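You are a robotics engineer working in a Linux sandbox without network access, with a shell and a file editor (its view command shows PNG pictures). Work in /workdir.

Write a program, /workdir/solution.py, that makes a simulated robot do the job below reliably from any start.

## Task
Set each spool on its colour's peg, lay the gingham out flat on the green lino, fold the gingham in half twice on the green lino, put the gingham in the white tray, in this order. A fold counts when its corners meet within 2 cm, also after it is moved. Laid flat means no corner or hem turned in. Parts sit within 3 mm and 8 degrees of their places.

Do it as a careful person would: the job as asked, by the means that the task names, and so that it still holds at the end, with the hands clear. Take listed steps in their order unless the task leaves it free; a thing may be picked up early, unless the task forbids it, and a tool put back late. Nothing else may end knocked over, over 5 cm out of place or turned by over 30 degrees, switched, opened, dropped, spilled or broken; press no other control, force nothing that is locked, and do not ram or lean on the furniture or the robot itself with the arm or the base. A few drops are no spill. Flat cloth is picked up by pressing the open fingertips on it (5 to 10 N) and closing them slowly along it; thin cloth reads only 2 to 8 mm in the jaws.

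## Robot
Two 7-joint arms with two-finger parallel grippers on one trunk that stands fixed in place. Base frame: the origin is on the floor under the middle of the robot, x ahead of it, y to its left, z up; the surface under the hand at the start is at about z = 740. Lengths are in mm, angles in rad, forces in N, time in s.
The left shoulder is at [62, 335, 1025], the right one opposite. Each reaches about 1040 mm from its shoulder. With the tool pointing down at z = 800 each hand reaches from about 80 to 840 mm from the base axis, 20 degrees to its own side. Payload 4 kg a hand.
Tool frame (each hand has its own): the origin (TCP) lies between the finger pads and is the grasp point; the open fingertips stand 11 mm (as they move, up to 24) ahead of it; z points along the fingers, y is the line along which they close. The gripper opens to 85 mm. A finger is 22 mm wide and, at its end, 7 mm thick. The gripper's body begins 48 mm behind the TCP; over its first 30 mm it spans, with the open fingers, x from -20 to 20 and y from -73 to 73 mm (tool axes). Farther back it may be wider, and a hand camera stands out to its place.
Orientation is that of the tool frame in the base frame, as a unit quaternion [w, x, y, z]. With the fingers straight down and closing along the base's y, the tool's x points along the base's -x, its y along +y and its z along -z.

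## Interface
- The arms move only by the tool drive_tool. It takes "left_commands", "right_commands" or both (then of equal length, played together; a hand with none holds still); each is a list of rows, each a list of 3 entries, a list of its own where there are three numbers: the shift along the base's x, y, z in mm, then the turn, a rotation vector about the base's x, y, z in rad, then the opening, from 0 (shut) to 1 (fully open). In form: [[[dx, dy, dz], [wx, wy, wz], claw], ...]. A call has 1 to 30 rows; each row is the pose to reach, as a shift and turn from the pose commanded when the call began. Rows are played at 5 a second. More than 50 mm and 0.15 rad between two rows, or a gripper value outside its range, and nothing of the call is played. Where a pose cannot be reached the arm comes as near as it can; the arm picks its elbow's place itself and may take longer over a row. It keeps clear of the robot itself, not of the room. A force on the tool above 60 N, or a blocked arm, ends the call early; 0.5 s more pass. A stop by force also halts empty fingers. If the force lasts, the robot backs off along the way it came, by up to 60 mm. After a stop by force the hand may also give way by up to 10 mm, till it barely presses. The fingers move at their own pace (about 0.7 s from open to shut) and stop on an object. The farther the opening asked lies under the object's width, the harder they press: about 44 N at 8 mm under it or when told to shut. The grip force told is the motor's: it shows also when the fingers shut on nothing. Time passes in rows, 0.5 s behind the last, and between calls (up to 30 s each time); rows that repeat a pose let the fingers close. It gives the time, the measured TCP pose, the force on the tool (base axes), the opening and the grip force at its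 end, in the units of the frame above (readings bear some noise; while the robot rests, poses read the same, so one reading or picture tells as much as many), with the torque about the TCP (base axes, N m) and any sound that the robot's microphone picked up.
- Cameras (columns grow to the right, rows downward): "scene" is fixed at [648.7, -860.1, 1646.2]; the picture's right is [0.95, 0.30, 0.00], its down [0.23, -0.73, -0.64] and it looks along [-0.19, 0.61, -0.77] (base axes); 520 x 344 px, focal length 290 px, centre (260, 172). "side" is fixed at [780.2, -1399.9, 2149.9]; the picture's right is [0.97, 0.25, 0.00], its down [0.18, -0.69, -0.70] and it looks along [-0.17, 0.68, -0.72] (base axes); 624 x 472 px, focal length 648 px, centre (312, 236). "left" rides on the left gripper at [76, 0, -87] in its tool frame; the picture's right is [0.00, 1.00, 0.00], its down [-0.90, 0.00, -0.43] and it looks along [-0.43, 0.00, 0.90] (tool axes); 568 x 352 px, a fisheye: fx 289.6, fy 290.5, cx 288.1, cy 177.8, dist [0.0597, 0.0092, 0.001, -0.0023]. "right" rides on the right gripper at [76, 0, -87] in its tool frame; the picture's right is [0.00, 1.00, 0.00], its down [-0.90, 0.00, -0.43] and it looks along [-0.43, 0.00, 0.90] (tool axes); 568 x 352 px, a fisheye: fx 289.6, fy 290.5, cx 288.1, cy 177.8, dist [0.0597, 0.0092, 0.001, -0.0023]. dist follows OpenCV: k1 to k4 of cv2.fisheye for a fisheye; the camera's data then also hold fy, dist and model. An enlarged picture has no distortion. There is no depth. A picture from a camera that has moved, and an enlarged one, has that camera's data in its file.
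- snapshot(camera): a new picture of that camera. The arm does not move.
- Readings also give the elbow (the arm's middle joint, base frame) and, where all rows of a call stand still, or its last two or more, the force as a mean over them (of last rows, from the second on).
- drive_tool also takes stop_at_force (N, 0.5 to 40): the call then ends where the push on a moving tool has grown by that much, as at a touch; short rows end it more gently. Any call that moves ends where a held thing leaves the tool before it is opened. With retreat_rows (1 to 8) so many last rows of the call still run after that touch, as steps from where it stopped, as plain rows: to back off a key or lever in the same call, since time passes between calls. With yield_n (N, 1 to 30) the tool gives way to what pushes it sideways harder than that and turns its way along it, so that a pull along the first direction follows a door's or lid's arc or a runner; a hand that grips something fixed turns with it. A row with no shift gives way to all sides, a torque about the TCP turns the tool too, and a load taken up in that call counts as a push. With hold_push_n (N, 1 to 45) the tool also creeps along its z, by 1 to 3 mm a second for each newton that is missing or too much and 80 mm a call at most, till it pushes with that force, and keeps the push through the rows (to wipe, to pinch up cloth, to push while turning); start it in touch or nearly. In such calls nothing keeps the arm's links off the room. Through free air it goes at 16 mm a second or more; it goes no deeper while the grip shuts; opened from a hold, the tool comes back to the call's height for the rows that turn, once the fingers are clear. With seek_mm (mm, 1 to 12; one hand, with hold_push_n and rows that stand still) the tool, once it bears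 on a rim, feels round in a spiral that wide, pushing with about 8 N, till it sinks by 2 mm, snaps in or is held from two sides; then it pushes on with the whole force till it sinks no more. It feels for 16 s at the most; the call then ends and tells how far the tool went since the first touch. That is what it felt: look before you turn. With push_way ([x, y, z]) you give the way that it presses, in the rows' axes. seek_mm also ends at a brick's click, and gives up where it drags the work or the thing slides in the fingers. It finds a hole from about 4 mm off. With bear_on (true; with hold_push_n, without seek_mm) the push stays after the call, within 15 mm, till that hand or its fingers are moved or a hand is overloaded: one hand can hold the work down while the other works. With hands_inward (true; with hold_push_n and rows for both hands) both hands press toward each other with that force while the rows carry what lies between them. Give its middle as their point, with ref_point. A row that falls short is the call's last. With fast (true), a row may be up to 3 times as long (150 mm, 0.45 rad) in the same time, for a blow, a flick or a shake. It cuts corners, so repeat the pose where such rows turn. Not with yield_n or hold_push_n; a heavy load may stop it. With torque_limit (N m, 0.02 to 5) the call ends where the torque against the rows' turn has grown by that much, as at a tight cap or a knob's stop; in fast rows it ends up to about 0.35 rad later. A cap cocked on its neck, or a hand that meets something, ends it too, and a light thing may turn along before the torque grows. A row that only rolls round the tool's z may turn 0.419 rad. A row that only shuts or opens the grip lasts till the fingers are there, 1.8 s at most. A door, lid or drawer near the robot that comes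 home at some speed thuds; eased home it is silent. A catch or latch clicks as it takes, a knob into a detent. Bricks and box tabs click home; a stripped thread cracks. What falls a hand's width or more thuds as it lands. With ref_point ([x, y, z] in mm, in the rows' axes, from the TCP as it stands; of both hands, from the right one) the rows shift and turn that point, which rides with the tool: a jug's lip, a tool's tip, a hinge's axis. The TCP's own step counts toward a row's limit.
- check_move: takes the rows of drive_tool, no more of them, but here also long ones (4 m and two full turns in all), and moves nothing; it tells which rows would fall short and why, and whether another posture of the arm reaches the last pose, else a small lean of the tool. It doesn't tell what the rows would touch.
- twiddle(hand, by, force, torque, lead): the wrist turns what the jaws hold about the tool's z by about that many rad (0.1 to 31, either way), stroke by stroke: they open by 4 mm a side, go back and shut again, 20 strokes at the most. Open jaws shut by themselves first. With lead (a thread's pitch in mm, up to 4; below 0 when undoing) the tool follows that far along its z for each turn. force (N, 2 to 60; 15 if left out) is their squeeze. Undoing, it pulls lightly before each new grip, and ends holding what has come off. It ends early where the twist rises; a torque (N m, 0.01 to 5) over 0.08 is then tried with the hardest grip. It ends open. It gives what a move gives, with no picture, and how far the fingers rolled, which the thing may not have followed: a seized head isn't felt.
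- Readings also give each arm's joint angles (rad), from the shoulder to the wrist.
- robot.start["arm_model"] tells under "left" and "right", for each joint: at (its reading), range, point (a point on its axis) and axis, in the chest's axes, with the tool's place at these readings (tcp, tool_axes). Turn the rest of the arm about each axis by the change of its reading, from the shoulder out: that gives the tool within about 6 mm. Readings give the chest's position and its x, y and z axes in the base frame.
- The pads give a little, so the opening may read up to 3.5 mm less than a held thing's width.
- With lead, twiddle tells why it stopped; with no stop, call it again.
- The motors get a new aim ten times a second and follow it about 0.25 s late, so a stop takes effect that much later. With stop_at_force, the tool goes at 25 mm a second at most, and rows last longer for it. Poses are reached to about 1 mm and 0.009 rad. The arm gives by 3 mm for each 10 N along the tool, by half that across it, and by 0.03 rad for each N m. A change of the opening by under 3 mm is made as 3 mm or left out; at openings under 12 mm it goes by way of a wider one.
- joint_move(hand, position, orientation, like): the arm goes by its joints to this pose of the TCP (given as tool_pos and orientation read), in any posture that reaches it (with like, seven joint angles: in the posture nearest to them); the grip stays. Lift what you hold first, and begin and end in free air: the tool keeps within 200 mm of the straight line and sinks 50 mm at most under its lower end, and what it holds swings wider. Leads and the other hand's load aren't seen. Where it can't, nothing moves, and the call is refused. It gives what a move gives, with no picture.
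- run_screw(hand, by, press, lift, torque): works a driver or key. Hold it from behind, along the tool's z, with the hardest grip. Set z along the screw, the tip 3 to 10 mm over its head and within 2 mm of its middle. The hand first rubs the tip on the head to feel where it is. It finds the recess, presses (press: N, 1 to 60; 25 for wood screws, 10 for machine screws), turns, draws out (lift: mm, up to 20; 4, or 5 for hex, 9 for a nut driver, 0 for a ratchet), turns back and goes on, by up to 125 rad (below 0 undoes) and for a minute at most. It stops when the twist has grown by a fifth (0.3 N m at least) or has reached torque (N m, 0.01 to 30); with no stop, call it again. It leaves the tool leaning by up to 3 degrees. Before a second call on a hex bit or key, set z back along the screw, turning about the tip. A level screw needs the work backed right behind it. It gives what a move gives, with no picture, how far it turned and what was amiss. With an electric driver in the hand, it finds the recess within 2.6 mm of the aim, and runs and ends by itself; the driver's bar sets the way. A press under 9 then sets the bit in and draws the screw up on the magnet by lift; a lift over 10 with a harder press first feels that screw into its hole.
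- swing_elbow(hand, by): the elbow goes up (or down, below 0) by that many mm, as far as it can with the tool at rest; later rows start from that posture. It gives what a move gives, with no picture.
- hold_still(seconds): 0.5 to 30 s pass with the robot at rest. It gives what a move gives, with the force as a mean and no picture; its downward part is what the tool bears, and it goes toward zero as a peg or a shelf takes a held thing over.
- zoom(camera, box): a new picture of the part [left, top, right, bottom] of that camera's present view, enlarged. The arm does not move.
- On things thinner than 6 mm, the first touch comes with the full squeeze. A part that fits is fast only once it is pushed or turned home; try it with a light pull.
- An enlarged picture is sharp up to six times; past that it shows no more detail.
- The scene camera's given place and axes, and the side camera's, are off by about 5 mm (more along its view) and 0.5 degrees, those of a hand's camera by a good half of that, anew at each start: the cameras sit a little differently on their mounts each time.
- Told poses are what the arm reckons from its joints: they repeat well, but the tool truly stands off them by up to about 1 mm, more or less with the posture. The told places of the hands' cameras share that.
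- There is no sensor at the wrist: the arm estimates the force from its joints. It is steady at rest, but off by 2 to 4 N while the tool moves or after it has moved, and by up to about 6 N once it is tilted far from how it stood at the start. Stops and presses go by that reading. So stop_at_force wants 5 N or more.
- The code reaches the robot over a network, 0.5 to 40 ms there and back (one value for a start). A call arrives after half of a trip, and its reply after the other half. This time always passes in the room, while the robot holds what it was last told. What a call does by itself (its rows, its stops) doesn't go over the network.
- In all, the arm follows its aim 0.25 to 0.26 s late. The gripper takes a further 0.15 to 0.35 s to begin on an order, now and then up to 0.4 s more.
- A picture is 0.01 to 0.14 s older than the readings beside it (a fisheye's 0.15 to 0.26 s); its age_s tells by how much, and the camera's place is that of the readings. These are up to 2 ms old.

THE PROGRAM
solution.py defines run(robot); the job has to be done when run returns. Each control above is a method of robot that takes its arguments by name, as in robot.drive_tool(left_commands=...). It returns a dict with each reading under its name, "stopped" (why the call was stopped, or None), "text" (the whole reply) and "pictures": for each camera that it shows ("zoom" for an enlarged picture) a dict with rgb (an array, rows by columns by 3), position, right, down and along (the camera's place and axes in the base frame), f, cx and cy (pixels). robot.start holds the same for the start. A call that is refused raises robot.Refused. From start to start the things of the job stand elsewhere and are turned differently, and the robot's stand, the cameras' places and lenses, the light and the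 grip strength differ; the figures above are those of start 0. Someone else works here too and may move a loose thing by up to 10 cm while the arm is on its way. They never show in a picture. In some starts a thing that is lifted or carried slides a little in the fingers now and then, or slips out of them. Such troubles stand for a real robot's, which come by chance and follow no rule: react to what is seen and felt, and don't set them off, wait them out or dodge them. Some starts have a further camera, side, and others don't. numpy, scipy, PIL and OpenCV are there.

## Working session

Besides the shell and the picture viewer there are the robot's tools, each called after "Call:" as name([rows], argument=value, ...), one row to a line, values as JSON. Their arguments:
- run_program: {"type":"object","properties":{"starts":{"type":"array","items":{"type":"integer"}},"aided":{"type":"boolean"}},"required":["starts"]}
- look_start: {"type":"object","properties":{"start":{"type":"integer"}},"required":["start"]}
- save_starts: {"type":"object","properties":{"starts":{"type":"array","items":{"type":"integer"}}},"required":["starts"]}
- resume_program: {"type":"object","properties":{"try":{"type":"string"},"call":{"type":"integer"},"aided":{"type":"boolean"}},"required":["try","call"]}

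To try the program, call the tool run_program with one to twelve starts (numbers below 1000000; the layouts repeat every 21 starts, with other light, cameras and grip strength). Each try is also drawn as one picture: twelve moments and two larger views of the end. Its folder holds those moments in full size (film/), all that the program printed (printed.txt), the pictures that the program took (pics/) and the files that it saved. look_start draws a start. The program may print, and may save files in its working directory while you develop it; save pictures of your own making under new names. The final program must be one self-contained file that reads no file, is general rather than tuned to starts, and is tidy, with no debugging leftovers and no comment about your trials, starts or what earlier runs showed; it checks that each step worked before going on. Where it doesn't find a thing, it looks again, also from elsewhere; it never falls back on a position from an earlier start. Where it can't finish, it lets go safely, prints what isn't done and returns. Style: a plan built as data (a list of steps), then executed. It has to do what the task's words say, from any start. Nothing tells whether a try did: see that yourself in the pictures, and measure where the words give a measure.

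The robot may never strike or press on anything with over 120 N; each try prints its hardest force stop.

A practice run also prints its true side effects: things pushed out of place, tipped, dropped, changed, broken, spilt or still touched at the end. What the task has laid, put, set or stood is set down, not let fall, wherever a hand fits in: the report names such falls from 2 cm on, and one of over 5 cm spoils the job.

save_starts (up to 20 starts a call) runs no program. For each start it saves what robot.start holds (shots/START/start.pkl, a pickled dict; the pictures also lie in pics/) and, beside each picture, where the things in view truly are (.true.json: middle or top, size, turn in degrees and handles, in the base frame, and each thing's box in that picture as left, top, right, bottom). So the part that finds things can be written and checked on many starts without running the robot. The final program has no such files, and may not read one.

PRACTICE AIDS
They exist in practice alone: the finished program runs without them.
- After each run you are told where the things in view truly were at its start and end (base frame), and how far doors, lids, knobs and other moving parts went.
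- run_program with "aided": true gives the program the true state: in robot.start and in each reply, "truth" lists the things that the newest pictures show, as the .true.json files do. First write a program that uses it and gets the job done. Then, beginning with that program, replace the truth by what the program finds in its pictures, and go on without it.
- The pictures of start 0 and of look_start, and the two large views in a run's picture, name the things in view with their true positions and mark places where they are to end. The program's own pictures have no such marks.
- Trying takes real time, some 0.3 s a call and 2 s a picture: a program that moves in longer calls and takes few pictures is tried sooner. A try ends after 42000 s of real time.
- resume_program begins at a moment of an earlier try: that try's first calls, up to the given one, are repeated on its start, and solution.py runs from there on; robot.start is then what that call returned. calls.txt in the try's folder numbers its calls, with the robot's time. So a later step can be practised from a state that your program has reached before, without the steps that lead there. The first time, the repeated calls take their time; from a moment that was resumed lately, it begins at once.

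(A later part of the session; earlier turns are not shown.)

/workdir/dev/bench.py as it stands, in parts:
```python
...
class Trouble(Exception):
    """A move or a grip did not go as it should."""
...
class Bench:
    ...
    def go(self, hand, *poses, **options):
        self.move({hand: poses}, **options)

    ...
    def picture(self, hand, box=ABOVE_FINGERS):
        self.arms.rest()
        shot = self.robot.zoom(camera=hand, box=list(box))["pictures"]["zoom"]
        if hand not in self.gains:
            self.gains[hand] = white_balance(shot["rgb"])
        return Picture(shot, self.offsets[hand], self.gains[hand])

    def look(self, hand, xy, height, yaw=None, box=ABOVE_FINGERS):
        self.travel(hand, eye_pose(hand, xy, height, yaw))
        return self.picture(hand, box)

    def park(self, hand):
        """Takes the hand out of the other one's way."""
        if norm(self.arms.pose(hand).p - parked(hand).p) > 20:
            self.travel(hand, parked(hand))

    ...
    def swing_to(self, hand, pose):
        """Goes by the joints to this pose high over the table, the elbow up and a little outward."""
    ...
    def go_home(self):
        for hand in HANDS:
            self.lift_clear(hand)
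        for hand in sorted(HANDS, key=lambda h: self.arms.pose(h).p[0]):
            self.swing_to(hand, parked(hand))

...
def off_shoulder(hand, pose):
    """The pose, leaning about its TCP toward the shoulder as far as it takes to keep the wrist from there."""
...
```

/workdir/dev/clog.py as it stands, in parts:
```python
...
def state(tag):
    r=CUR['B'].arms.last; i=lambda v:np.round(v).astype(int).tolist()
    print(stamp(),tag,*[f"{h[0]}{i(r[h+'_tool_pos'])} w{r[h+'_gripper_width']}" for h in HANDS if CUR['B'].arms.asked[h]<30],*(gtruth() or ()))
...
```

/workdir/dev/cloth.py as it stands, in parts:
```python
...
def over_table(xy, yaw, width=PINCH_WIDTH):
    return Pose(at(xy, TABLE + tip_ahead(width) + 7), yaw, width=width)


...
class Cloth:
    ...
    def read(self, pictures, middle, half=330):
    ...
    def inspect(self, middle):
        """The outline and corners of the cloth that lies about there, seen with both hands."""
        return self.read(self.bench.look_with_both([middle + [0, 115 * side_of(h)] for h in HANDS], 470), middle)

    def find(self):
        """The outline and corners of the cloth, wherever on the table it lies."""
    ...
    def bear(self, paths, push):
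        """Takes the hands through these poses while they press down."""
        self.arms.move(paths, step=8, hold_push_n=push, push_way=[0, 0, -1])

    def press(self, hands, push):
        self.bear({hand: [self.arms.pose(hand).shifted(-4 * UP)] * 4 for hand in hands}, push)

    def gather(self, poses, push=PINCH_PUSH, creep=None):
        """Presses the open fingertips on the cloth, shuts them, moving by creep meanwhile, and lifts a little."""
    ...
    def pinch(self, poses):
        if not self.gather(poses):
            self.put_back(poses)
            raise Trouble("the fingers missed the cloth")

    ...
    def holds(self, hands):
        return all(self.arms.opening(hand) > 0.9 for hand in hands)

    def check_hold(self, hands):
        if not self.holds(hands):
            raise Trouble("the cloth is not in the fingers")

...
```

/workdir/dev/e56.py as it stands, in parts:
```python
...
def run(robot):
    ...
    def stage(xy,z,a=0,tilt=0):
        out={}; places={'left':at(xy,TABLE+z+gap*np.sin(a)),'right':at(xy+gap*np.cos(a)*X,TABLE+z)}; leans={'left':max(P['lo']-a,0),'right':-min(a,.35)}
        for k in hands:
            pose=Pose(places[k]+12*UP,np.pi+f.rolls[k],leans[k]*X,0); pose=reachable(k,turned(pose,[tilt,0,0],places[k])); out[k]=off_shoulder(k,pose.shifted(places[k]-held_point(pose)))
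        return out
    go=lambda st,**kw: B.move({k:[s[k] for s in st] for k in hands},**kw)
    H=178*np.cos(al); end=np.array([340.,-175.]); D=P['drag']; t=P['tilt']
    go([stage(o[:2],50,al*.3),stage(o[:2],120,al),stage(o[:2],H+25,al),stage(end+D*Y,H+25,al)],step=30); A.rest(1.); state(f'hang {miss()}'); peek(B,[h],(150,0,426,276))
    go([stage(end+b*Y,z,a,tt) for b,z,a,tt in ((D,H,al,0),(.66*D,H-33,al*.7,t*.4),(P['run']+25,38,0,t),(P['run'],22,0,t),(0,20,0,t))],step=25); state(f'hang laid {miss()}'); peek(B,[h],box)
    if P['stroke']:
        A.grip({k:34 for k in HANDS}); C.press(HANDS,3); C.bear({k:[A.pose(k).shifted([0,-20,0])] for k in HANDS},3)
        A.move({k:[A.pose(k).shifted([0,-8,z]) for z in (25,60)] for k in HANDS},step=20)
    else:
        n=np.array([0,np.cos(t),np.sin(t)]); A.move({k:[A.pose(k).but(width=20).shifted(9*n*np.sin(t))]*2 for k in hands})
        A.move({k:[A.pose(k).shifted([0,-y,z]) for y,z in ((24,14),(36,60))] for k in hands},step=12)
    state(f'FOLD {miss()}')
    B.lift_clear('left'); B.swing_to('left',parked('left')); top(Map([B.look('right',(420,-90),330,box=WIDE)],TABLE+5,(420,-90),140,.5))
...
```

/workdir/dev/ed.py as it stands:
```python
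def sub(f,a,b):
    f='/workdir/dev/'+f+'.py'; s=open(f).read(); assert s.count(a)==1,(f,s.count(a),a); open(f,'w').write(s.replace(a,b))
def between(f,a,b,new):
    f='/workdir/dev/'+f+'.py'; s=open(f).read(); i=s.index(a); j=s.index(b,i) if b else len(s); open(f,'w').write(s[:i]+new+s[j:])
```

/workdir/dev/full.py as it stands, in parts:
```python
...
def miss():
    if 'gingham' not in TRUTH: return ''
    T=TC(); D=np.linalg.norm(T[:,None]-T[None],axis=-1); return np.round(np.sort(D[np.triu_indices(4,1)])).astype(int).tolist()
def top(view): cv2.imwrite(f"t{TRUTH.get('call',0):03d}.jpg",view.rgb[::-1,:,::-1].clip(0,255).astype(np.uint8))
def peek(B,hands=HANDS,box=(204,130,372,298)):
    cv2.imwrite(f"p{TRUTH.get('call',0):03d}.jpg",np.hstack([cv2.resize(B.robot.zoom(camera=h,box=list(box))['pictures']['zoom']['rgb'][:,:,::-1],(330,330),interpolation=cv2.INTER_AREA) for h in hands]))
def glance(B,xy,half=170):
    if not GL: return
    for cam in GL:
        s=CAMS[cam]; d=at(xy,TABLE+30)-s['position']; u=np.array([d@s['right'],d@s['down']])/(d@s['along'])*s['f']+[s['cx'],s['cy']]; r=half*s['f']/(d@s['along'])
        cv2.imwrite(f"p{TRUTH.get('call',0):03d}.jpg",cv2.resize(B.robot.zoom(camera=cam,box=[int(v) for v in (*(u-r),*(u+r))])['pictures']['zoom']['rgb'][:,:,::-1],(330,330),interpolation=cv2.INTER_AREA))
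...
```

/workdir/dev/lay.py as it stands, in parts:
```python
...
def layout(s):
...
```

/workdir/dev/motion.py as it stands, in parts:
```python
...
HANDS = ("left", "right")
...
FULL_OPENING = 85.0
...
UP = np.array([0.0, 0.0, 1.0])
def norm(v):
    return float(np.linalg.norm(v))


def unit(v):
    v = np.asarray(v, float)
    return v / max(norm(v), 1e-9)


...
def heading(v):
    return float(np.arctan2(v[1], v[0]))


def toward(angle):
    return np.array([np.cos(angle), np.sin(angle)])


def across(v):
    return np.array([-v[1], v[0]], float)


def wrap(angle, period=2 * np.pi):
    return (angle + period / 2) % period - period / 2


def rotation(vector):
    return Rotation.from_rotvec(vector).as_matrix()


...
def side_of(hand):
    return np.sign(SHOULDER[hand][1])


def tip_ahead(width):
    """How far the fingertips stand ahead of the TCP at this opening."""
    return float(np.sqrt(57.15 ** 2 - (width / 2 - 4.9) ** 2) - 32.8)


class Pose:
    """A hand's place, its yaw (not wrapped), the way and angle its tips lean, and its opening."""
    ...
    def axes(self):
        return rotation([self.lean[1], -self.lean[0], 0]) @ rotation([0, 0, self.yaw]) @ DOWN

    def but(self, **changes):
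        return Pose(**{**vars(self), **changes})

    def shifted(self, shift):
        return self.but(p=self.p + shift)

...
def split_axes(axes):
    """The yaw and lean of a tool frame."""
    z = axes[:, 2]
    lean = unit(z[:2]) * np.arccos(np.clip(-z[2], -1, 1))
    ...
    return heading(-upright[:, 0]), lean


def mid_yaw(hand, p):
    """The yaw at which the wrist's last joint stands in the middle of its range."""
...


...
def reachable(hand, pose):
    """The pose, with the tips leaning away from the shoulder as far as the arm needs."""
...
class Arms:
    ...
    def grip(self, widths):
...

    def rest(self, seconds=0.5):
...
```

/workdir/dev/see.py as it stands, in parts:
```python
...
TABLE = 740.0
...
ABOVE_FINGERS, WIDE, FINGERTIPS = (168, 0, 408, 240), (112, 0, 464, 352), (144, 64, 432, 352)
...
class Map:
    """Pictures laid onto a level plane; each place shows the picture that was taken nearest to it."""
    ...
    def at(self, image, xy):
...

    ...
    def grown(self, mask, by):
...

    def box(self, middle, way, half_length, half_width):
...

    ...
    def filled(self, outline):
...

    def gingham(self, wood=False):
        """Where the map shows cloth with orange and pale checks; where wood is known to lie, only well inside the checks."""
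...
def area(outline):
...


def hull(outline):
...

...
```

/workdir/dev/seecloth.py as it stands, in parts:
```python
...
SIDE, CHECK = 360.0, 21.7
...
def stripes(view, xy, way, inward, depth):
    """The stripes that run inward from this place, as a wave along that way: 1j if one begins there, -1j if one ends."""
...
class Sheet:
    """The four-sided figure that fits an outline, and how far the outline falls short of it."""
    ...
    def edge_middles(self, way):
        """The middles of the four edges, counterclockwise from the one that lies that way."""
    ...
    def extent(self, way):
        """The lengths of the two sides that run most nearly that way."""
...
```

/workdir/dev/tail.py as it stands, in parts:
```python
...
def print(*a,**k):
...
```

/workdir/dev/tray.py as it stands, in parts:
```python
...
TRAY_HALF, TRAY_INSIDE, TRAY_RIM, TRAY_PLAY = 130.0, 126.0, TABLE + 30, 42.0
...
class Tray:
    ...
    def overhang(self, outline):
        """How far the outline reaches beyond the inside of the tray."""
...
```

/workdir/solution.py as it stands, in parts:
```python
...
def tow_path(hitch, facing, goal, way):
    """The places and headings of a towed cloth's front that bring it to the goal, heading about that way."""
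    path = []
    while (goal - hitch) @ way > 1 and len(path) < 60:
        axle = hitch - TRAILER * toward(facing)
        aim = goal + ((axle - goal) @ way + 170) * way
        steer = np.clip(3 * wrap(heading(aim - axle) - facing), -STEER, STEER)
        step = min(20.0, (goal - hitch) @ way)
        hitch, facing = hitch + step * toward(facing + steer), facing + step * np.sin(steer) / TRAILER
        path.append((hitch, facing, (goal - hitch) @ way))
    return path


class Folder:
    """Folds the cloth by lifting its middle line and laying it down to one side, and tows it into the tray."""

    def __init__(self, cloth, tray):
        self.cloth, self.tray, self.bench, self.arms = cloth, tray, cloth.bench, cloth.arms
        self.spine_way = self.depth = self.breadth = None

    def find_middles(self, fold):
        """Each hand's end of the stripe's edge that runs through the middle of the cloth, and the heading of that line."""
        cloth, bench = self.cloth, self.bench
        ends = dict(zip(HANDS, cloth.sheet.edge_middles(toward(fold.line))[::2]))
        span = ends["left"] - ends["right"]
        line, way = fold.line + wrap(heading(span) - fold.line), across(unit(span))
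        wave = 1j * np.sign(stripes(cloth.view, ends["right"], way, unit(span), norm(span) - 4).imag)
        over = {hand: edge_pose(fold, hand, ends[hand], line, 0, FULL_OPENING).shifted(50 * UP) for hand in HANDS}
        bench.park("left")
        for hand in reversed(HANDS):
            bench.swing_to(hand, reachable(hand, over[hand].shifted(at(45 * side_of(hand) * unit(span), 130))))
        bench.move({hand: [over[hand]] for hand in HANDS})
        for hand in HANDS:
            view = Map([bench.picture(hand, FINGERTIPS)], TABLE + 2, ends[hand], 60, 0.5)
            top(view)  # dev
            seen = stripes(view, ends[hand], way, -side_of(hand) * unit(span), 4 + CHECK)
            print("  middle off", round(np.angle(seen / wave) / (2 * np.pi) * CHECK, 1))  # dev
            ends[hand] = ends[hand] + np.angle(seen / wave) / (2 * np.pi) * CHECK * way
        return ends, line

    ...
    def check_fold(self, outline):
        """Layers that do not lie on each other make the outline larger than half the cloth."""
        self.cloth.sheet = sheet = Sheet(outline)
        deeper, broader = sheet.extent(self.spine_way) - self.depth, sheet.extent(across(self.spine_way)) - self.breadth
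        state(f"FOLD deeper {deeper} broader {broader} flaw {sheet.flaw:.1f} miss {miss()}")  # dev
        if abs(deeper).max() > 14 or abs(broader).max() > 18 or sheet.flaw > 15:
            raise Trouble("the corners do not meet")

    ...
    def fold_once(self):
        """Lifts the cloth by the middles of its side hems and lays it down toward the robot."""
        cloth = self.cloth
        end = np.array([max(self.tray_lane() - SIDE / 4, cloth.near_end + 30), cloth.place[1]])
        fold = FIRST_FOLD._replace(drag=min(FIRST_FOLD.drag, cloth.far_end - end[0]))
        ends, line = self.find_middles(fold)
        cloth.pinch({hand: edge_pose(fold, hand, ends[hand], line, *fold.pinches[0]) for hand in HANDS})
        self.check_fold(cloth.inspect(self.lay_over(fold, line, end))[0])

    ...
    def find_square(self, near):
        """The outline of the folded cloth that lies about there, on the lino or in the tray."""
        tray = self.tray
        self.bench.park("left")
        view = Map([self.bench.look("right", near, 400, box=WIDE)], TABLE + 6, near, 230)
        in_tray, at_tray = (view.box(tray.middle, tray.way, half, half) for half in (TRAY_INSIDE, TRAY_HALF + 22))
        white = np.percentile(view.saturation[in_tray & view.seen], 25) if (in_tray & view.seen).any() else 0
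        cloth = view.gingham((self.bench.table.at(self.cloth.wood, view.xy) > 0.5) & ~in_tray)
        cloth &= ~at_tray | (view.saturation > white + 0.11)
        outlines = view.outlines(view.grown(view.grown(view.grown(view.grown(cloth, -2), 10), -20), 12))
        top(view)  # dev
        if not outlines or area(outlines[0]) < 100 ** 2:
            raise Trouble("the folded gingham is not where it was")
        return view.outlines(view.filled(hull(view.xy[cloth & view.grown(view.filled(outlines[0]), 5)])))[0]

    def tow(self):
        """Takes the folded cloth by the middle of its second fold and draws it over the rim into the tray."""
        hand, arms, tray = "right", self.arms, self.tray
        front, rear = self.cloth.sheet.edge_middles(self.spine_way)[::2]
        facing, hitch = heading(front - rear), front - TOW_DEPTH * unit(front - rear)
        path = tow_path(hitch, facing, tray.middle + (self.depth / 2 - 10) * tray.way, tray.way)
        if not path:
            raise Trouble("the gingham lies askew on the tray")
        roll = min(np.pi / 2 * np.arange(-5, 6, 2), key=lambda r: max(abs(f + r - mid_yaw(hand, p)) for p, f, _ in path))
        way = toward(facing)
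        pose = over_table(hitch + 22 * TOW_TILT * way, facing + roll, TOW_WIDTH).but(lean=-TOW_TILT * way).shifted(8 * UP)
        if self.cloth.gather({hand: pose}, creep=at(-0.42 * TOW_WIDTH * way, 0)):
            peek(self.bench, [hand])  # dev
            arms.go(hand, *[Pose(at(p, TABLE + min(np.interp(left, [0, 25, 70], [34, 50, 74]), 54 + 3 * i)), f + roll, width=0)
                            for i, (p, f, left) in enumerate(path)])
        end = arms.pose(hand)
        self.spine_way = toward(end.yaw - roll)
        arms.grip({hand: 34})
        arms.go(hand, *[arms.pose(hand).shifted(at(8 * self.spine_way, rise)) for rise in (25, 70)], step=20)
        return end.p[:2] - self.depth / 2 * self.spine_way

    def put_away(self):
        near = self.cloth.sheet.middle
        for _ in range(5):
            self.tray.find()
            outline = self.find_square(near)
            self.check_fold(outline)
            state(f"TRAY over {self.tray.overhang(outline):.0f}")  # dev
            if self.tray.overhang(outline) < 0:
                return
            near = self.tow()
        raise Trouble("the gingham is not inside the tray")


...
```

View /workdir/view/m.png

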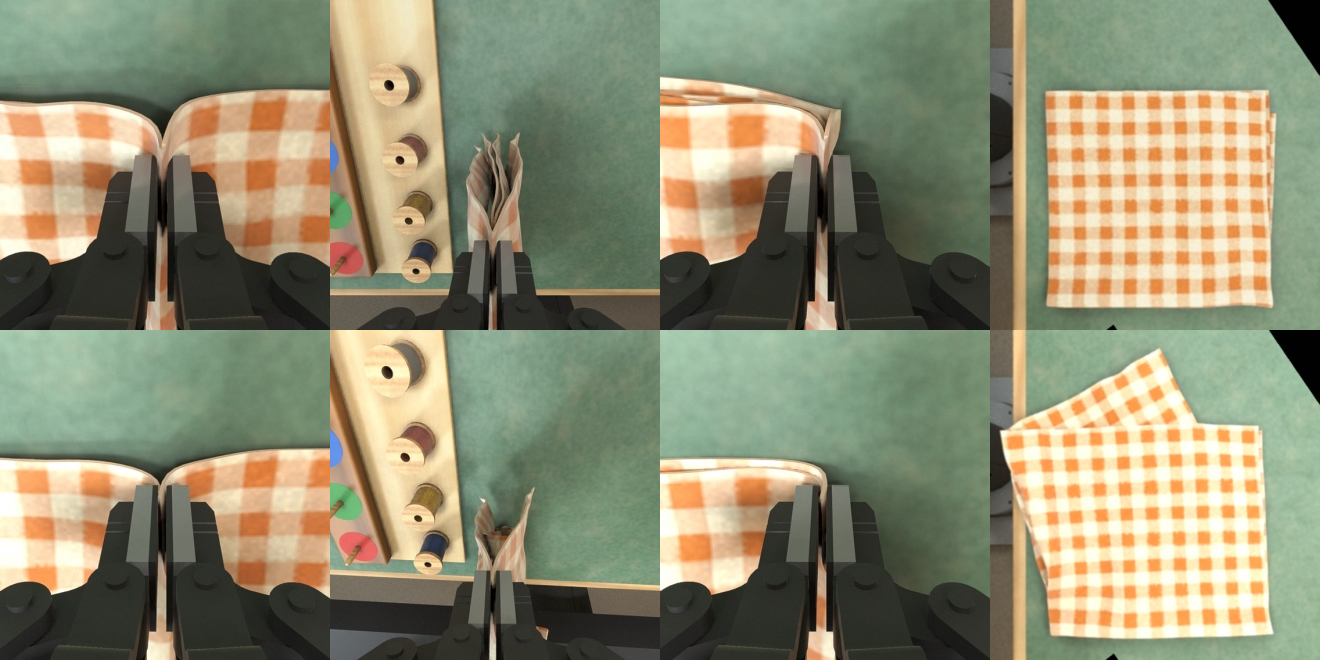

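```bash
cd /workdir && cp dev/fold.py dev/fold_v5.py
cat > dev/fold.py <<'E'


# ---------------------------------------------------------------- folding

Hold = collections.namedtuple("Hold", "roll lean depth")
Fold = collections.namedtuple("Fold", "line holds tilt")
FIRST_FOLD = Fold(np.pi / 2, {"left": Hold(0.0, 0.0, -1), "right": Hold(np.pi, 0.0, -1)}, 0.0)
SECOND_FOLD = Fold(np.pi, {"left": Hold(0.0, 0.4, 14), "right": Hold(0.0, 0.0, 12)}, 0.7)
FOLD_WIDTH, FOLD_STROKE, HELD_AHEAD = 44.0, 20.0, 12.0
TOW_WIDTH, TOW_DEPTH, TOW_TILT = 32.0, 4.0, 0.17
TRAILER, STEER = 152.0, 0.75


def edge_pose(hold, hand, xy, line):
    """The pose that leans inward, with the outer corners of the fingertips just over the cloth, well inside its edge."""
    inward = -side_of(hand) * toward(line)
    pose = Pose(at(xy + hold.depth * inward, TABLE + 9), line + hold.roll, hold.lean * inward, FOLD_WIDTH)
    return pose.shifted(11 * at(np.cos(hold.lean) * inward, np.sin(hold.lean)) - tip_ahead(FOLD_WIDTH) * pose.axes[:, 2])


def held_point(pose):
    return pose.p + HELD_AHEAD * pose.axes[:, 2]


def tilted(pose, vector):
    """The pose, turned about its TCP by this rotation vector."""
    yaw, lean = split_axes(rotation(vector) @ pose.axes)
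    return pose.but(yaw=pose.yaw + wrap(yaw - pose.yaw), lean=lean)


def tow_path(hitch, facing, goal, way):
    """The places and headings of a towed cloth's front that bring it to the goal, heading about that way."""
    path = []
    while (goal - hitch) @ way > 1 and len(path) < 60:
        axle = hitch - TRAILER * toward(facing)
        aim = goal + ((axle - goal) @ way + 110) * way
        steer = np.clip(3 * wrap(heading(aim - axle) - facing), -STEER, STEER)
        step = min(15.0, (goal - hitch) @ way + 1)
        hitch, facing = hitch + step * toward(facing + steer), facing + step * np.sin(steer) / TRAILER
        path.append((hitch, facing, (goal - hitch) @ way))
    return path


class Folder:
    """Folds the cloth by lifting its middle line and laying it down to one side, and tows it into the tray."""

    def __init__(self, cloth, tray):
        self.cloth, self.tray, self.bench, self.arms = cloth, tray, cloth.bench, cloth.arms
        self.spine_way = self.depth = self.breadth = None

    def take_middle(self, fold):
        """Pinches both ends of the stripe's edge that runs through the middle of the cloth."""
        cloth, bench = self.cloth, self.bench
        ends = dict(zip(HANDS, cloth.sheet.edge_middles(toward(fold.line))[::2]))
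        span = ends["left"] - ends["right"]
        line, way = fold.line + wrap(heading(span) - fold.line), across(unit(span))
        self.depth, self.breadth = cloth.sheet.extent(way).mean() / 2, cloth.sheet.extent(span).mean()
        wave = 1j * np.sign(stripes(cloth.view, ends["right"], way, unit(span), norm(span) - 4).imag)
        over = {hand: edge_pose(fold.holds[hand], hand, ends[hand], line).shifted(50 * UP).but(width=FULL_OPENING) for hand in HANDS}
        bench.park("left")
        for hand in reversed(HANDS):
            bench.swing_to(hand, reachable(hand, over[hand].shifted(at(45 * side_of(hand) * unit(span), 130))))
        bench.move({hand: [over[hand]] for hand in HANDS})
        for hand in HANDS:
            view = Map([bench.picture(hand, FINGERTIPS)], TABLE + 2, ends[hand], 60, 0.5)
            top(view)  # dev
            seen = stripes(view, ends[hand], way, -side_of(hand) * unit(span), 4 + CHECK)
            print("  middle off", round(np.angle(seen / wave) / (2 * np.pi) * CHECK, 1), round(abs(seen), 3))  # dev
            ends[hand] = ends[hand] + np.angle(seen / wave) / (2 * np.pi) * CHECK * way
        cloth.pinch({hand: edge_pose(fold.holds[hand], hand, ends[hand], line) for hand in HANDS}, self.arms.move)

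    def lay_over(self, fold, end, line, drag):
        """Lifts the cloth till both halves hang and lays it down, so that the fold comes to lie at the end, along that line."""
        arms, move = self.arms, self.cloth.move_abreast
        left, right = (held_point(arms.pose(hand))[:2] for hand in HANDS)
        middle, gap, turn = (left + right) / 2, norm(left - right) + 1, wrap(heading(left - right) - line)
        self.spine_way = way = across(toward(line))

        def stage(xy, height, angle=line, tilt=fold.tilt):
            poses = {}
            for hand, hold in fold.holds.items():
                outward = side_of(hand) * toward(angle)
                place = at(xy + gap / 2 * outward, TABLE + height)
                pose = Pose(place + HELD_AHEAD * UP, angle + hold.roll, -hold.lean * outward, 0)
                pose = reachable(hand, tilted(pose, at(-tilt * toward(angle), 0)))
                poses[hand] = off_shoulder(hand, pose.shifted(place - held_point(pose)))
            return poses

        start = end - drag * way
        move([stage(middle, height, line + turn, 0) for height in (110, self.depth + 25)] +
             [stage(middle + t * (start - middle), self.depth + 25, line + (1 - t) * turn, t * t * fold.tilt)
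              for t in (0.25, 0.5, 0.75, 1)], step=30)
        arms.rest(1.0)
        state("hang"); glance(self.bench, start)  # dev
        self.cloth.check_hold(HANDS)
        short = 0 if fold.tilt else FOLD_STROKE - 5
        move([stage(end - back * way, height) for back, height in
              ((drag, self.depth), (0.65 * drag, self.depth - 33), (60, 38), (35, 23), (short, 20))], step=25)
        state(f"laid {miss()}")  # dev
        if fold.tilt:
            arms.move({hand: [arms.pose(hand).but(width=20).shifted(6 * at(-np.cos(fold.tilt) * way, np.sin(fold.tilt)))] * 2
                       for hand in HANDS})
        else:
            arms.grip({hand: 34 for hand in HANDS})
            self.cloth.press(HANDS, 3)
            self.cloth.bear({hand: [arms.pose(hand).shifted(at(FOLD_STROKE * way, 0))] for hand in HANDS}, 3)
        arms.move({hand: [arms.pose(hand).shifted(at((8 + 25 * fold.tilt) * way, rise)) for rise in (20, 60)] for hand in HANDS}, step=15)
        state(f"left {miss()}")  # dev
        return end - self.depth / 2 * way

    def check_fold(self, outline):
        """Layers that do not lie on each other make the outline larger than half the cloth."""
        self.cloth.sheet = sheet = Sheet(outline)
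        deeper, broader = sheet.extent(self.spine_way) - self.depth, sheet.extent(across(self.spine_way)) - self.breadth
        state(f"FOLD deeper {deeper} broader {broader} flaw {sheet.flaw:.1f} miss {miss()}")  # dev
        if abs(deeper).max() > 14 or abs(broader).max() > 18 or sheet.flaw > 15:
            raise Trouble("the corners do not meet")

    def fold_once(self):
        """Lifts the cloth by the middles of its side hems and lays it down toward the robot."""
        cloth = self.cloth
        end = np.array([max(340, cloth.near_end + 35), cloth.place[1]])
        self.take_middle(FIRST_FOLD)
        self.check_fold(cloth.inspect(self.lay_over(FIRST_FOLD, end, FIRST_FOLD.line, min(350, cloth.far_end - end[0])))[0])

    def fold_twice(self):
        """Lifts the strip by the middles of its long edges and lays it down slantwise before the tray."""
        cloth, tray, line = self.cloth, self.tray, np.pi / 2 + SLANT
        y = cloth.strip[0] + 150
        x = tray.middle[0] + (y - 130 - tray.middle[1]) * tray.way[0] / tray.way[1] - 15
        end = np.array([np.clip(x, cloth.near_end + 75, cloth.far_end - 320), y])
        self.take_middle(SECOND_FOLD)
        near = self.lay_over(SECOND_FOLD, end, line, min(320, (cloth.far_end - 45 - end[0]) / np.cos(SLANT)))
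        self.bench.go_home()
        self.check_fold(self.find_square(near))

    def find_square(self, near):
        """The outline of the folded cloth that lies about there, on the lino or in the tray."""
        tray = self.tray
        self.bench.park("left")
        view = Map([self.bench.look("right", near, 400, box=WIDE)], TABLE + 6, near, 230)
        in_tray, at_tray = (view.box(tray.middle, tray.way, half, half) for half in (TRAY_INSIDE, TRAY_HALF + 22))
        white = np.percentile(view.saturation[in_tray & view.seen], 25) if (in_tray & view.seen).any() else 0
        cloth = view.gingham((self.bench.table.at(self.cloth.wood, view.xy) > 0.5) & ~in_tray)
        cloth &= ~at_tray | (view.saturation > white + 0.11)
        outlines = view.outlines(view.grown(view.grown(view.grown(view.grown(cloth, -2), 10), -20), 12))
        top(view)  # dev
        if not outlines or area(outlines[0]) < 100 ** 2:
            raise Trouble("the folded gingham is not where it was")
        return view.outlines(view.filled(hull(view.xy[cloth & view.grown(view.filled(outlines[0]), 5)])))[0]

    def tow(self):
        """Takes the folded cloth by the middle of its second fold and draws it over the rim into the tray."""
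        hand, arms, tray = "right", self.arms, self.tray
        front, rear = self.cloth.sheet.edge_middles(self.spine_way)[::2]
        facing, hitch = heading(front - rear), front - TOW_DEPTH * unit(front - rear)
        path = tow_path(hitch, facing, tray.middle + (self.depth / 2 - 10) * tray.way, tray.way)
        if not path:
            raise Trouble("the gingham lies askew on the tray")
        roll = min(np.pi / 2 * np.arange(-5, 6, 2), key=lambda r: max(abs(f + r - mid_yaw(hand, p)) for p, f, _ in path))
        way = toward(facing)
        pose = over_table(hitch + 22 * TOW_TILT * way, facing + roll, TOW_WIDTH).but(lean=-TOW_TILT * way).shifted(8 * UP)
        if self.cloth.gather({hand: pose}, creep=at(-0.42 * TOW_WIDTH * way, 0)):
            peek(self.bench, [hand]); state(f"hitched {miss()}")  # dev
            arms.go(hand, *[Pose(at(p, TABLE + min(np.interp(left, [0, 25, 70], [34, 50, 74]), 54 + 3 * i)), f + roll, width=0)
                            for i, (p, f, left) in enumerate(path)])
        end = arms.pose(hand)
        self.spine_way = toward(end.yaw - roll)
        arms.grip({hand: 34})
        arms.go(hand, *[arms.pose(hand).shifted(at(8 * self.spine_way, rise)) for rise in (25, 70)], step=20)
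        return end.p[:2] - self.depth / 2 * self.spine_way

    def put_away(self):
        near = self.cloth.sheet.middle
        for _ in range(5):
            self.tray.find()
            outline = self.find_square(near)
            self.check_fold(outline)
            state(f"TRAY over {self.tray.overhang(outline):.0f}")  # dev
            if self.tray.overhang(outline) < 0:
                return
            near = self.tow()
        raise Trouble("the gingham is not inside the tray")
SLANT = 0.5
E
python3 - <<'P'
exec(open('dev/ed.py').read())
sub('fold',"for hand in HANDS}, self.arms.move)","for hand in HANDS})")
sub('fold',"\nSLANT = 0.5\n","\n")
sub('fold',"FOLD_WIDTH, FOLD_STROKE, HELD_AHEAD = 44.0, 20.0, 12.0","FOLD_WIDTH, FOLD_STROKE, HELD_AHEAD, SLANT = 44.0, 20.0, 12.0, 0.5")
P
cat dev/lay.py dev/h.py; sed -n 1,310p dev/see.py
```

```text
import json,glob,numpy as np
def layout(s):
    T={}
    for f in glob.glob(f'/workdir/shots/{s}/pics/*.true.json'):
        for t in json.load(open(f))['things']: T[t['name']]=t
    p=lambda n:np.array((T[n].get('centre') or T[n].get('top'))[:2])
    L,tr,b=p('green lino'),p('fabric tray'),p('thread board'); a=np.radians((T['fabric tray']['yaw']+45)%90-45)
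    R=np.array([[np.cos(a),-np.sin(a)],[np.sin(a),np.cos(a)]]); c=tr+np.array([[130,130],[-130,130]])@R.T
    e=np.linspace(c[0],c[1],100); rim=e[(e[:,0]>320)&(e[:,0]<700),1].max()
    return L,tr,a,rim,b[1]-80,c
if __name__=='__main__':
  for s in range(21):
    L,tr,a,rim,edge,c=layout(s)
    print(s,'L',L,'tray',tr,round(np.degrees(a)),'rim',round(rim),'edge',edge,'gap',round(edge-rim),'corners',c.round().astype(int).tolist())
import sys,json,glob,cv2,os,re,numpy as np
src=''.join(open(f'/workdir/dev/{n}.py').read() for n in 'motion see seecloth bench spools tray cloth fold'.split()); exec(src)
np.set_printoptions(precision=2,suppress=True,linewidth=170)
def load(f):
    d=json.load(open(f[:-3]+'json')); d['rgb']=cv2.imread(f)[:,:,::-1]; return Picture(d,(0,0,0),gains(f,d))
def gains(f,d): return white_balance(d['rgb'])
def zooms(run):
    C=[int(l.split()[0]) for l in open(f'/workdir/runs/{run}/calls.txt') if l.rstrip().endswith('zoom')]
    F=sorted(glob.glob(f'/workdir/runs/{run}/pics/*zoom.png'),key=lambda f:int(os.path.basename(f)[:-9]))
    return dict(zip(C[-len(F):],F))
def aim(p): return p.onto(p.eye+100*(p.axes[2]+p.axes[1]*(284-p.centre[1])/p.f),TABLE)
def maps(run,kind='v'):
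    Z=zooms(run)
    for f in sorted(glob.glob(f'/workdir/runs/{run}/{kind}[0-9]*.jpg')):
        n=int(os.path.basename(f)[1:-4]); size=cv2.imread(f).shape[0]
        if n not in Z or size>700: continue
        P=[load(Z[k]) for k in ((n-2,n) if size==660 else (n,)) if k in Z]
        yield n,P,np.mean([aim(p) for p in P],0),size/2
def grid(T,cols,out='/workdir/view/m.png'):
    T=T+[T[0]*0]*(-len(T)%cols); cv2.imwrite(out,np.vstack([np.hstack(T[i:i+cols]) for i in range(0,len(T),cols)]))
def pic(view,size,tag='',outlines=()):
    im=np.ascontiguousarray(view.rgb[:,:,::-1].clip(0,255).astype(np.uint8))
    for o in outlines: cv2.polylines(im,[np.round((o-view.origin)/view.grain).astype(np.int32)],True,(255,0,0),2)
    return cv2.putText(cv2.resize(im[::-1],(size,size),interpolation=cv2.INTER_AREA),tag,(2,14),0,0.5,(0,0,255),2)


# ---------------------------------------------------------------- pictures

TABLE = 740.0
LINO = np.array([121.0, 145.0, 120.0])
CAMERA_AXES = np.array([[0, 1, 0], [-0.9025, 0, -0.4306], [-0.4306, 0, 0.9025]])
ABOVE_FINGERS, WIDE, FINGERTIPS = (168, 0, 408, 240), (112, 0, 464, 352), (144, 64, 432, 352)


def lookup(image, pixels):
    """The image's values at these (column, row) places."""
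    pixels = np.asarray(pixels, np.float32)
    grid = pixels.reshape(-1, pixels.shape[-2], 2)
    values = cv2.remap(image, grid, None, cv2.INTER_LINEAR, borderMode=cv2.BORDER_REPLICATE)
    return values.reshape(pixels.shape[:-1] + image.shape[2:])


def blur(image, sigma):
    return cv2.GaussianBlur(image.astype(np.float32), (0, 0), sigma)


def circle(count):
    angles = np.arange(count) * 2 * np.pi / count
    return np.stack([np.cos(angles), np.sin(angles)], -1)


def lattice(*ranges):
    return np.stack(np.meshgrid(*ranges, indexing="ij"), -1).reshape(-1, len(ranges))


class Picture:
    """An enlarged picture of a hand's camera, which truly sits off its told place by offset."""

    def __init__(self, shot, offset, gains):
        self.rgb = np.minimum(shot["rgb"] * gains, 255).astype(np.float32)
        self.axes = np.array([shot["right"], shot["down"], shot["along"]])
        self.eye = np.array(shot["position"]) + np.array(offset) @ self.axes
        self.f, self.centre = shot["f"], np.array([shot["cx"], shot["cy"]])

    def sample(self, points):
        """The colours at these points, and whether each shows in the picture clear of the fingers."""
        seen_from = (points - self.eye) @ self.axes.T
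        slopes = seen_from[..., :2] / np.maximum(seen_from[..., 2:], 1)
        pixels = slopes * self.f + self.centre
        inside = np.all((pixels > 1) & (pixels < len(self.rgb) - 2), -1)
        clear = (slopes[..., 1] < 0.11) | ((abs(slopes[..., 0]) < 0.27) & (slopes[..., 1] < 0.55))
        return lookup(self.rgb, pixels), inside & clear

    def onto(self, point, z):
        """Where the line of sight through this point crosses the height z."""
        ray = point - self.eye
        return (self.eye + ray * (z - self.eye[2]) / ray[2])[:2]


def camera_offset(picture):
    """How far a hand's camera sits off its told place (its own axes), from the outline of the open pads."""
    half, tip, face = 11.3, 9.7, 42.6
    edge = [((x, face, tip), (0, 0, 1)) for x in np.linspace(-7, 7, 8)]
    edge += [((-half, face, z), (-1, 0, 0)) for z in np.linspace(tip - 24, tip - 4, 8)]
    edge += [((half, face + y, tip), (0.3, 0, 0.3)) for y in np.linspace(0.5, 2.5, 6)]
    points, outward = np.concatenate([edge, np.array(edge) * [1, -1, 1]]).transpose(1, 0, 2)
    light = np.log(blur(picture.rgb[..., 1], 1.5) + 10)

    def light_at(places, offsets):
        seen = ((places - CAMERA_AT) @ CAMERA_AXES.T)[None] - offsets[:, None]
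        return lookup(light, seen[..., :2] / seen[..., 2:] * picture.f + picture.centre)

    best = np.zeros(3)
    for span, count, step in ((9, 29, 2.5), (1.5, 13, 1.2), (0.5, 11, 1.0)):
        offsets = best + lattice(*[np.linspace(-span, span, count)] * 3)
        contrast = light_at(points + step * outward, offsets) - light_at(points - step * outward, offsets)
        best = offsets[np.clip(contrast, -0.2, 0.6).mean(1).argmax()]
    return best


def lino_colour(*samples):
    """The lino's colour in the first of these sets of colours that shows enough of it."""
    for rgb in samples:
        red, green, blue = rgb.T
        greenish = (green > 0.54 * (red + blue)) & (abs(red / (green + 1) - 0.85) < 0.23) & (abs(blue / (green + 1) - 0.8) < 0.17)
        if (greenish & (green > 40)).sum() > 0.03 * len(rgb):
            return np.median(rgb[greenish & (green > 40)], 0)
    return LINO


def white_balance(rgb):
    """The gains that take the colour cast out of a camera, from a picture that shows the lino."""
    gains = LINO / lino_colour(np.asarray(rgb, np.float32)[::3, ::3].reshape(-1, 3))
    return gains / gains.min()


class Map:
    """Pictures laid onto a level plane; each place shows the picture that was taken nearest to it."""

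    def __init__(self, pictures, z, middle, half, grain=1.0):
        self.z, self.grain, self.origin = z, grain, np.array(middle[:2], float) - half
        xs, ys = (self.origin[i] + np.arange(0, 2 * np.broadcast_to(half, 2)[i], grain) for i in (0, 1))
        self.xy = np.stack(np.meshgrid(xs, ys), -1)
        points = np.dstack([self.xy, np.full(self.xy.shape[:2], z)])
        self.rgb, best = np.zeros(points.shape, np.float32), np.full(points.shape[:2], np.inf)
        ground = np.ones_like(self.rgb)
        for picture in pictures:
            rgb, seen = picture.sample(points)
            far = np.linalg.norm(points - picture.eye, axis=-1)
            better = seen & (far < best)
            self.rgb[better], best[better] = rgb[better], far[better]
            ground[better] = lino_colour(rgb[seen][::7], picture.rgb[::5, ::5].reshape(-1, 3))
        self.seen = np.isfinite(best)
        self.rgb = blur(self.rgb, 0.7) + 1
        self.hue, self.saturation, self.light = cv2.split(cv2.cvtColor(self.rgb, cv2.COLOR_RGB2HSV))
        self.ground = blur(ground, 0.7) + 1
        tint = np.log(self.rgb / self.ground)
        self.shade = np.exp(tint[..., 1])
        glare = (self.rgb[..., 0] > 248) | ((self.rgb[..., 0] > 215) & (self.shade > 1.26))
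        self.warmth = np.maximum(tint[..., 0] - tint[..., 1], np.where(glare, 0.2, -np.inf)).astype(np.float32)
        self.lino = self.seen & self.hued(65, 195, 0.05) & (self.warmth < 0.11) & (self.shade > 0.3)

    def hued(self, low, high, saturation):
        return ((self.hue - low) % 360 < (high - low) % 360) & (self.saturation > saturation)

    def colour(self, name):
        """Where the map shows this colour of thread or disc."""
        return self.seen & {
            "red": self.hued(335, 14, 0.35),
            "green": self.hued(95, 165, 0.3) & (self.warmth < -0.17),
            "blue": self.hued(200, 250, 0.35),
            "yellow": self.hued(39, 72, 0.4),
            "black": (self.saturation < 0.25) & (self.shade < 0.72) & (self.warmth > 0.08),
        }[name]

    def at(self, image, xy):
        xy = np.asarray(xy, float)
        return lookup(image.astype(np.float32), (np.atleast_2d(xy) - self.origin) / self.grain).reshape(
            xy.shape[:-1] + image.shape[2:])

    def distance(self, mask):
        """How far each place is from the mask."""
        return np.minimum(cv2.distanceTransform((~mask).astype(np.uint8), cv2.DIST_L2, 5), 1e4) * self.grain

    def grown(self, mask, by):
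        return self.distance(mask) <= by if by > 0 else self.distance(~mask) > -by

    def box(self, middle, way, half_length, half_width):
        offset = self.xy - middle
        return (abs(offset @ way) <= half_length) & (abs(offset @ across(way)) <= half_width)

    def spot(self, middle, radius):
        return np.linalg.norm(self.xy - middle, axis=-1) <= radius

    def outlines(self, mask):
        """The outline of each patch in the mask, the largest first."""
        found, _ = cv2.findContours(mask.astype(np.uint8), cv2.RETR_EXTERNAL, cv2.CHAIN_APPROX_NONE)
        return [self.origin + c[:, 0] * self.grain for c in sorted(found, key=cv2.contourArea, reverse=True)]

    def filled(self, outline):
        mask = np.zeros(self.seen.shape, np.uint8)
        cv2.fillPoly(mask, [np.round((outline - self.origin) / self.grain).astype(np.int32)], 1)
        return mask > 0

    def gingham(self, wood=False):
        """Where the map shows cloth with orange and pale checks; where wood is known to lie, only well inside the checks."""
        warm = self.seen & (self.warmth > 0.11) & (self.shade > 0.35)
        orange = warm & self.hued(8, 36, 0.2) & (self.saturation > blur(self.saturation, 9 / self.grain) + 0.12)
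        pale = warm & (self.shade > 0.9) & (self.saturation < blur(self.saturation, 9 / self.grain) - 0.08)
        checked = np.minimum(blur(orange, 12 / self.grain), blur(pale, 12 / self.grain)) > 0.07
        core = self.grown(self.grown(checked & warm, -14), 14)
        cloth = warm & self.grown(core, 14) & (self.grown(core, -10) | np.logical_not(wood))
        return np.any([self.filled(outline) for outline in self.outlines(cloth)] + [np.zeros_like(cloth)], 0)


def area(outline):
    return cv2.contourArea(outline.astype(np.float32))


def hull(outline):
    return cv2.convexHull(outline.astype(np.float32))[:, 0].astype(float)


def centroid(outline):
    moments = cv2.moments(outline.astype(np.float32))
    return np.array([moments["m10"], moments["m01"]]) / max(moments["m00"], 1e-6)


# ---------------------------------------------------------------- finding pegs and spools

COLOURS = ("red", "green", "blue", "yellow", "black")
THREAD_TINTS = {"red": (0.85, -0.2), "green": (-0.42, -0.5), "blue": (-0.28, 0.42), "yellow": (0.27, -0.95),
                "black": (0.03, -0.12)}
SPOOL_RADIUS, SPOOL_LENGTH, THREAD_RADIUS, THREAD_LENGTH = 15.0, 42.0, 13.0, 35.0
BOARD_TOP, STAND_TOP, PEG_TOP, PEG_PITCH, DISC_RADIUS = TABLE + 8, TABLE + 26, TABLE + 56, 60.0, 21.3


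def find_disc(picture, near):
    """The middle of the disc that lies about there, whatever its colour; None if there is none."""
    view = Map([picture], STAND_TOP, near, 50, 0.5)
    lab = cv2.cvtColor(view.rgb / 256, cv2.COLOR_RGB2Lab) * np.float32([0.4, 1, 1])
    best = np.array(near, float)
    for span, step, gap in ((20, 1.0, 1.8), (1.2, 0.2, 0.8)):
        middles = best + lattice(*[np.arange(-span, span + 0.1, step)] * 2)
        inner, outer = (view.at(lab, middles[:, None] + (DISC_RADIUS + r) * circle(48)) for r in (-gap, gap))
        edge = np.linalg.norm(inner - outer, axis=-1)
        index = np.minimum(edge, 12 if step == 1 else 40).mean(1).argmax()
        best = middles[index]
    return best if np.median(edge[index]) > 4 else None


def find_discs(view):
    """The coloured discs that lie bare, each as its colour and middle."""
    discs = []
    for name in COLOURS[:-1]:
        washed_out = view.seen & view.hued(52, 72, 0.28) & (name == "yellow")
        for outline in view.outlines(view.grown(view.colour(name) | washed_out, 1.5))[:9]:
            middle, radius = cv2.minEnclosingCircle(outline.astype(np.float32))
            if abs(radius - DISC_RADIUS - 1) < 4.5 and area(hull(outline)) > 0.72 * np.pi * radius ** 2:
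                discs.append((name, np.array(middle)))
    return discs


def find_pegs(view, holes=()):
    """The row of pegs from near to far, each as its disc's colour (None under a spool) and place; or None."""
    marks, black = [(None, hole) for hole in holes] + find_discs(view), view.colour("black")
    best, least = None, 0.25
    for (_, a), (_, b) in itertools.permutations(marks, 2):
        if abs(norm(b - a) - PEG_PITCH) > 5 or b[0] < a[0]:
            continue
        for first in range(len(COLOURS) - 1):
            slots = a + np.outer(np.arange(len(COLOURS)) - first, PEG_PITCH * unit(b - a))
            hits = [next((mark for mark in marks if norm(mark[1] - slot) < 10), None) for slot in slots]
            seen = [i for i, hit in enumerate(hits) if hit]
            if len(seen) < len(COLOURS) - 1:
                continue
            pitch, start = np.polyfit(seen, [hits[i][1] for i in seen], 1)
            row = [(hit[0] if hit else "black", start + i * pitch) for i, hit in enumerate(hits)]
            fit = min([1.0] + [view.at(black, p + 17 * circle(24)).mean() - view.at(black, p + 26 * circle(24)).mean()
                               for name, p in row if name == "black"])
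            if fit > least:
                best, least = row, fit
    return best


class Spool:
    """A standing spool's top, or a lying spool's middle and axis."""

    def __init__(self, xy, axis=None):
        self.xy, self.axis = np.array(xy, float), axis

    def footprint(self, view, margin=0.0):
        if self.axis is None:
            return view.spot(self.xy, SPOOL_RADIUS + margin)
        return view.box(self.xy, self.axis, SPOOL_LENGTH / 2 + margin, SPOOL_RADIUS + margin)


def find_holes(view):
    """Dark holes with bright wood all round them."""
    light = blur(view.rgb[..., 0], 1.0 / view.grain)
    ring = [view.xy + 9 * way for way in circle(12)]
    dimmest = np.min([view.at(light, xy) for xy in ring], 0)
    wood = view.seen & (view.warmth > 0.08) & ~view.hued(44, 72, 0.33)
    wooden = np.all([view.at(wood, xy) > 0.5 for xy in ring], 0)
    holes = []
    for outline in view.outlines(wooden & (light < 0.62 * dimmest) & (dimmest > 0.75 * view.ground[..., 0])):
        middle = outline.mean(0)
        depth = np.clip(0.75 * view.at(dimmest, middle) - light, 0, None) * view.spot(middle, 6.5)
        spread = np.linalg.eigvalsh(np.cov(view.xy[depth > 0].T)) if (depth > 0).sum() > 8 else [0, 1]
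        if 18 < (depth > 0).sum() * view.grain ** 2 < 95 and spread[0] > 0.4 * spread[1]:
            holes.append((view.xy * depth[..., None]).sum((0, 1)) / depth.sum())
    return holes


def find_lying(view):
    """Spools on their sides: a block of thread between two wooden flanges."""
    along, wide = THREAD_LENGTH / 2, THREAD_RADIUS
    body = lattice(np.linspace(2 - along, along - 2, 7), np.linspace(2 - wide, wide - 2, 5))
    flanges = lattice([-along - 2, along + 2], np.linspace(-wide + 2, wide - 2, 7))
    sides = lattice(np.linspace(4 - along, along - 4, 7), [-wide - 2.5, wide + 2.5])
    trials = lattice(np.arange(-5, 5.1), np.arange(-5, 5.1), np.radians(np.arange(0, 180, 3)))
    cos, sin = np.cos(trials[:, 2:]), np.sin(trials[:, 2:])
    spools = []
    for name in COLOURS:
        thread = view.colour(name)
        wood = (view.warmth > 0.13) & (view.shade > 0.6) & ~thread & view.seen
        thread_blur, wood_blur = blur(thread, 1 / view.grain), blur(wood, 1 / view.grain)
        for outline in view.outlines(view.grown(view.grown(thread, -3), 3)):
            if not 400 < area(outline) < 1350:
                continue

            def shares(image, points):
                turned = np.stack([cos * points[:, 0] - sin * points[:, 1], sin * points[:, 0] + cos * points[:, 1]], -1)
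                return view.at(image, centroid(outline) + trials[:, None, :2] + turned)

            inside = shares(thread_blur, body).mean(1)
            ends = shares(wood_blur, flanges).reshape(len(trials), 2, -1).mean(2)
            beside = shares(thread_blur + 0.3 * wood_blur, sides).mean(1)
            best = (2 * inside + ends.mean(1) - beside).argmax()
            if inside[best] > 0.6 and ends[best].min() > 0.45:
                spools.append(Spool(centroid(outline) + trials[best, :2], toward(trials[best, 2])))
    return spools


def thread_colour(picture, foot):
    """The colour of the thread on a spool that stands with its foot there."""
    facing = heading(picture.eye - foot)
    points = [foot + at(THREAD_RADIUS * toward(facing + turn), rise)
              for turn, rise in lattice(np.linspace(-0.5, 0.5, 7), np.linspace(9, 27, 9))]
    red, green, blue = np.log(np.median(picture.sample(np.array(points))[0], 0) + 1)
    return min(THREAD_TINTS, key=lambda name: norm(np.array([red - green, blue - green]) - THREAD_TINTS[name]))
```

```bash
cd /workdir && cat > dev/towsim.py <<'E'
exec(open('/workdir/dev/h.py').read()); sys.path.insert(0,'/workdir/dev'); from lay import layout
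for s in range(21):
    L,tr,a,rim,edge,c=layout(s); way=toward(a-np.pi/2); lack=445-(edge-rim); slide=min(lack,42) if lack>15 else 0
    tr=tr+slide*way; rim-=slide; near,far=L[0]-290,min(780,L[0]+265)
    y=rim+150; x=tr[0]+(y-130-tr[1])*way[0]/way[1]-15; end=np.array([np.clip(x,near+75,far-320),y]); w=toward(np.pi+SLANT)
    path=tow_path(end-4*w,np.pi+SLANT,tr+79*way,way); p,f,_=path[-1]; u=toward(f)
    sq=p+np.array([[4,93],[4,-93],[-174,93],[-174,-93]])@np.array([u,across(u)]); over=abs((sq-tr)@np.array([way,across(way)]).T).max()-126
    drag=min(320,(far-45-end[0])/np.cos(SLANT)); st=end-drag*w
    print(s,'end',end.round(),'want',round(x),'drag',round(drag),'left y - edge',round(st[1]+82-edge),'n',len(path),'minx',round(min(q[0][0] for q in path)-near),'ang',round(np.degrees(wrap(f-heading(way)))),'over',round(over))
E
python3 dev/towsim.py
```

```text
0 end [ 392. -120.] want 392 drag 320 left y - edge -60 n 27 minx 120 ang 0 over -29
1 end [435. -22.] want 435 drag 320 left y - edge -11 n 26 minx 153 ang 1 over -30
2 end [ 439. -102.] want 439 drag 320 left y - edge -92 n 26 minx 115 ang 0 over -29
3 end [ 396. -228.] want 396 drag 320 left y - edge -117 n 25 minx 122 ang 1 over -29
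4 end [ 367. -145.] want 367 drag 320 left y - edge -85 n 25 minx 146 ang 1 over -30
5 end [ 397. -237.] want 397 drag 320 left y - edge -76 n 25 minx 171 ang 0 over -29
6 end [ 409. -113.] want 409 drag 320 left y - edge -53 n 26 minx 134 ang 0 over -29
7 end [ 428. -151.] want 428 drag 320 left y - edge -40 n 25 minx 154 ang 1 over -29
8 end [ 405. -118.] want 405 drag 320 left y - edge -57 n 28 minx 88 ang 0 over -29
9 end [ 377. -120.] want 377 drag 320 left y - edge -60 n 27 minx 104 ang 0 over -30
10 end [460. -31.] want 474 drag 313 left y - edge -23 n 27 minx 163 ang 1 over -30
11 end [ 434. -218.] want 434 drag 320 left y - edge -57 n 25 minx 109 ang 1 over -29
12 end [373. -70.] want 373 drag 320 left y - edge -60 n 28 minx 107 ang 0 over -28
13 end [ 383. -186.] want 383 drag 320 left y - edge -76 n 26 minx 158 ang 0 over -29
14 end [336. -60.] want 336 drag 320 left y - edge -50 n 27 minx 116 ang 0 over -29
15 end [ 414. -139.] want 414 drag 320 left y - edge -79 n 25 minx 139 ang 1 over -29
16 end [ 411. -127.] want 411 drag 320 left y - edge -117 n 25 minx 186 ang 1 over -29
17 end [ 460. -220.] want 486 drag 313 left y - edge -63 n 25 minx 150 ang 1 over -29
18 end [ 396. -161.] want 396 drag 320 left y - edge -51 n 25 minx 174 ang 1 over -28
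19 end [365. -69.] want 365 drag 320 left y - edge -109 n 25 minx 141 ang 1 over -29
20 end [ 456. -120.] want 456 drag 318 left y - edge -60 n 25 minx 182 ang 1 over -29
```

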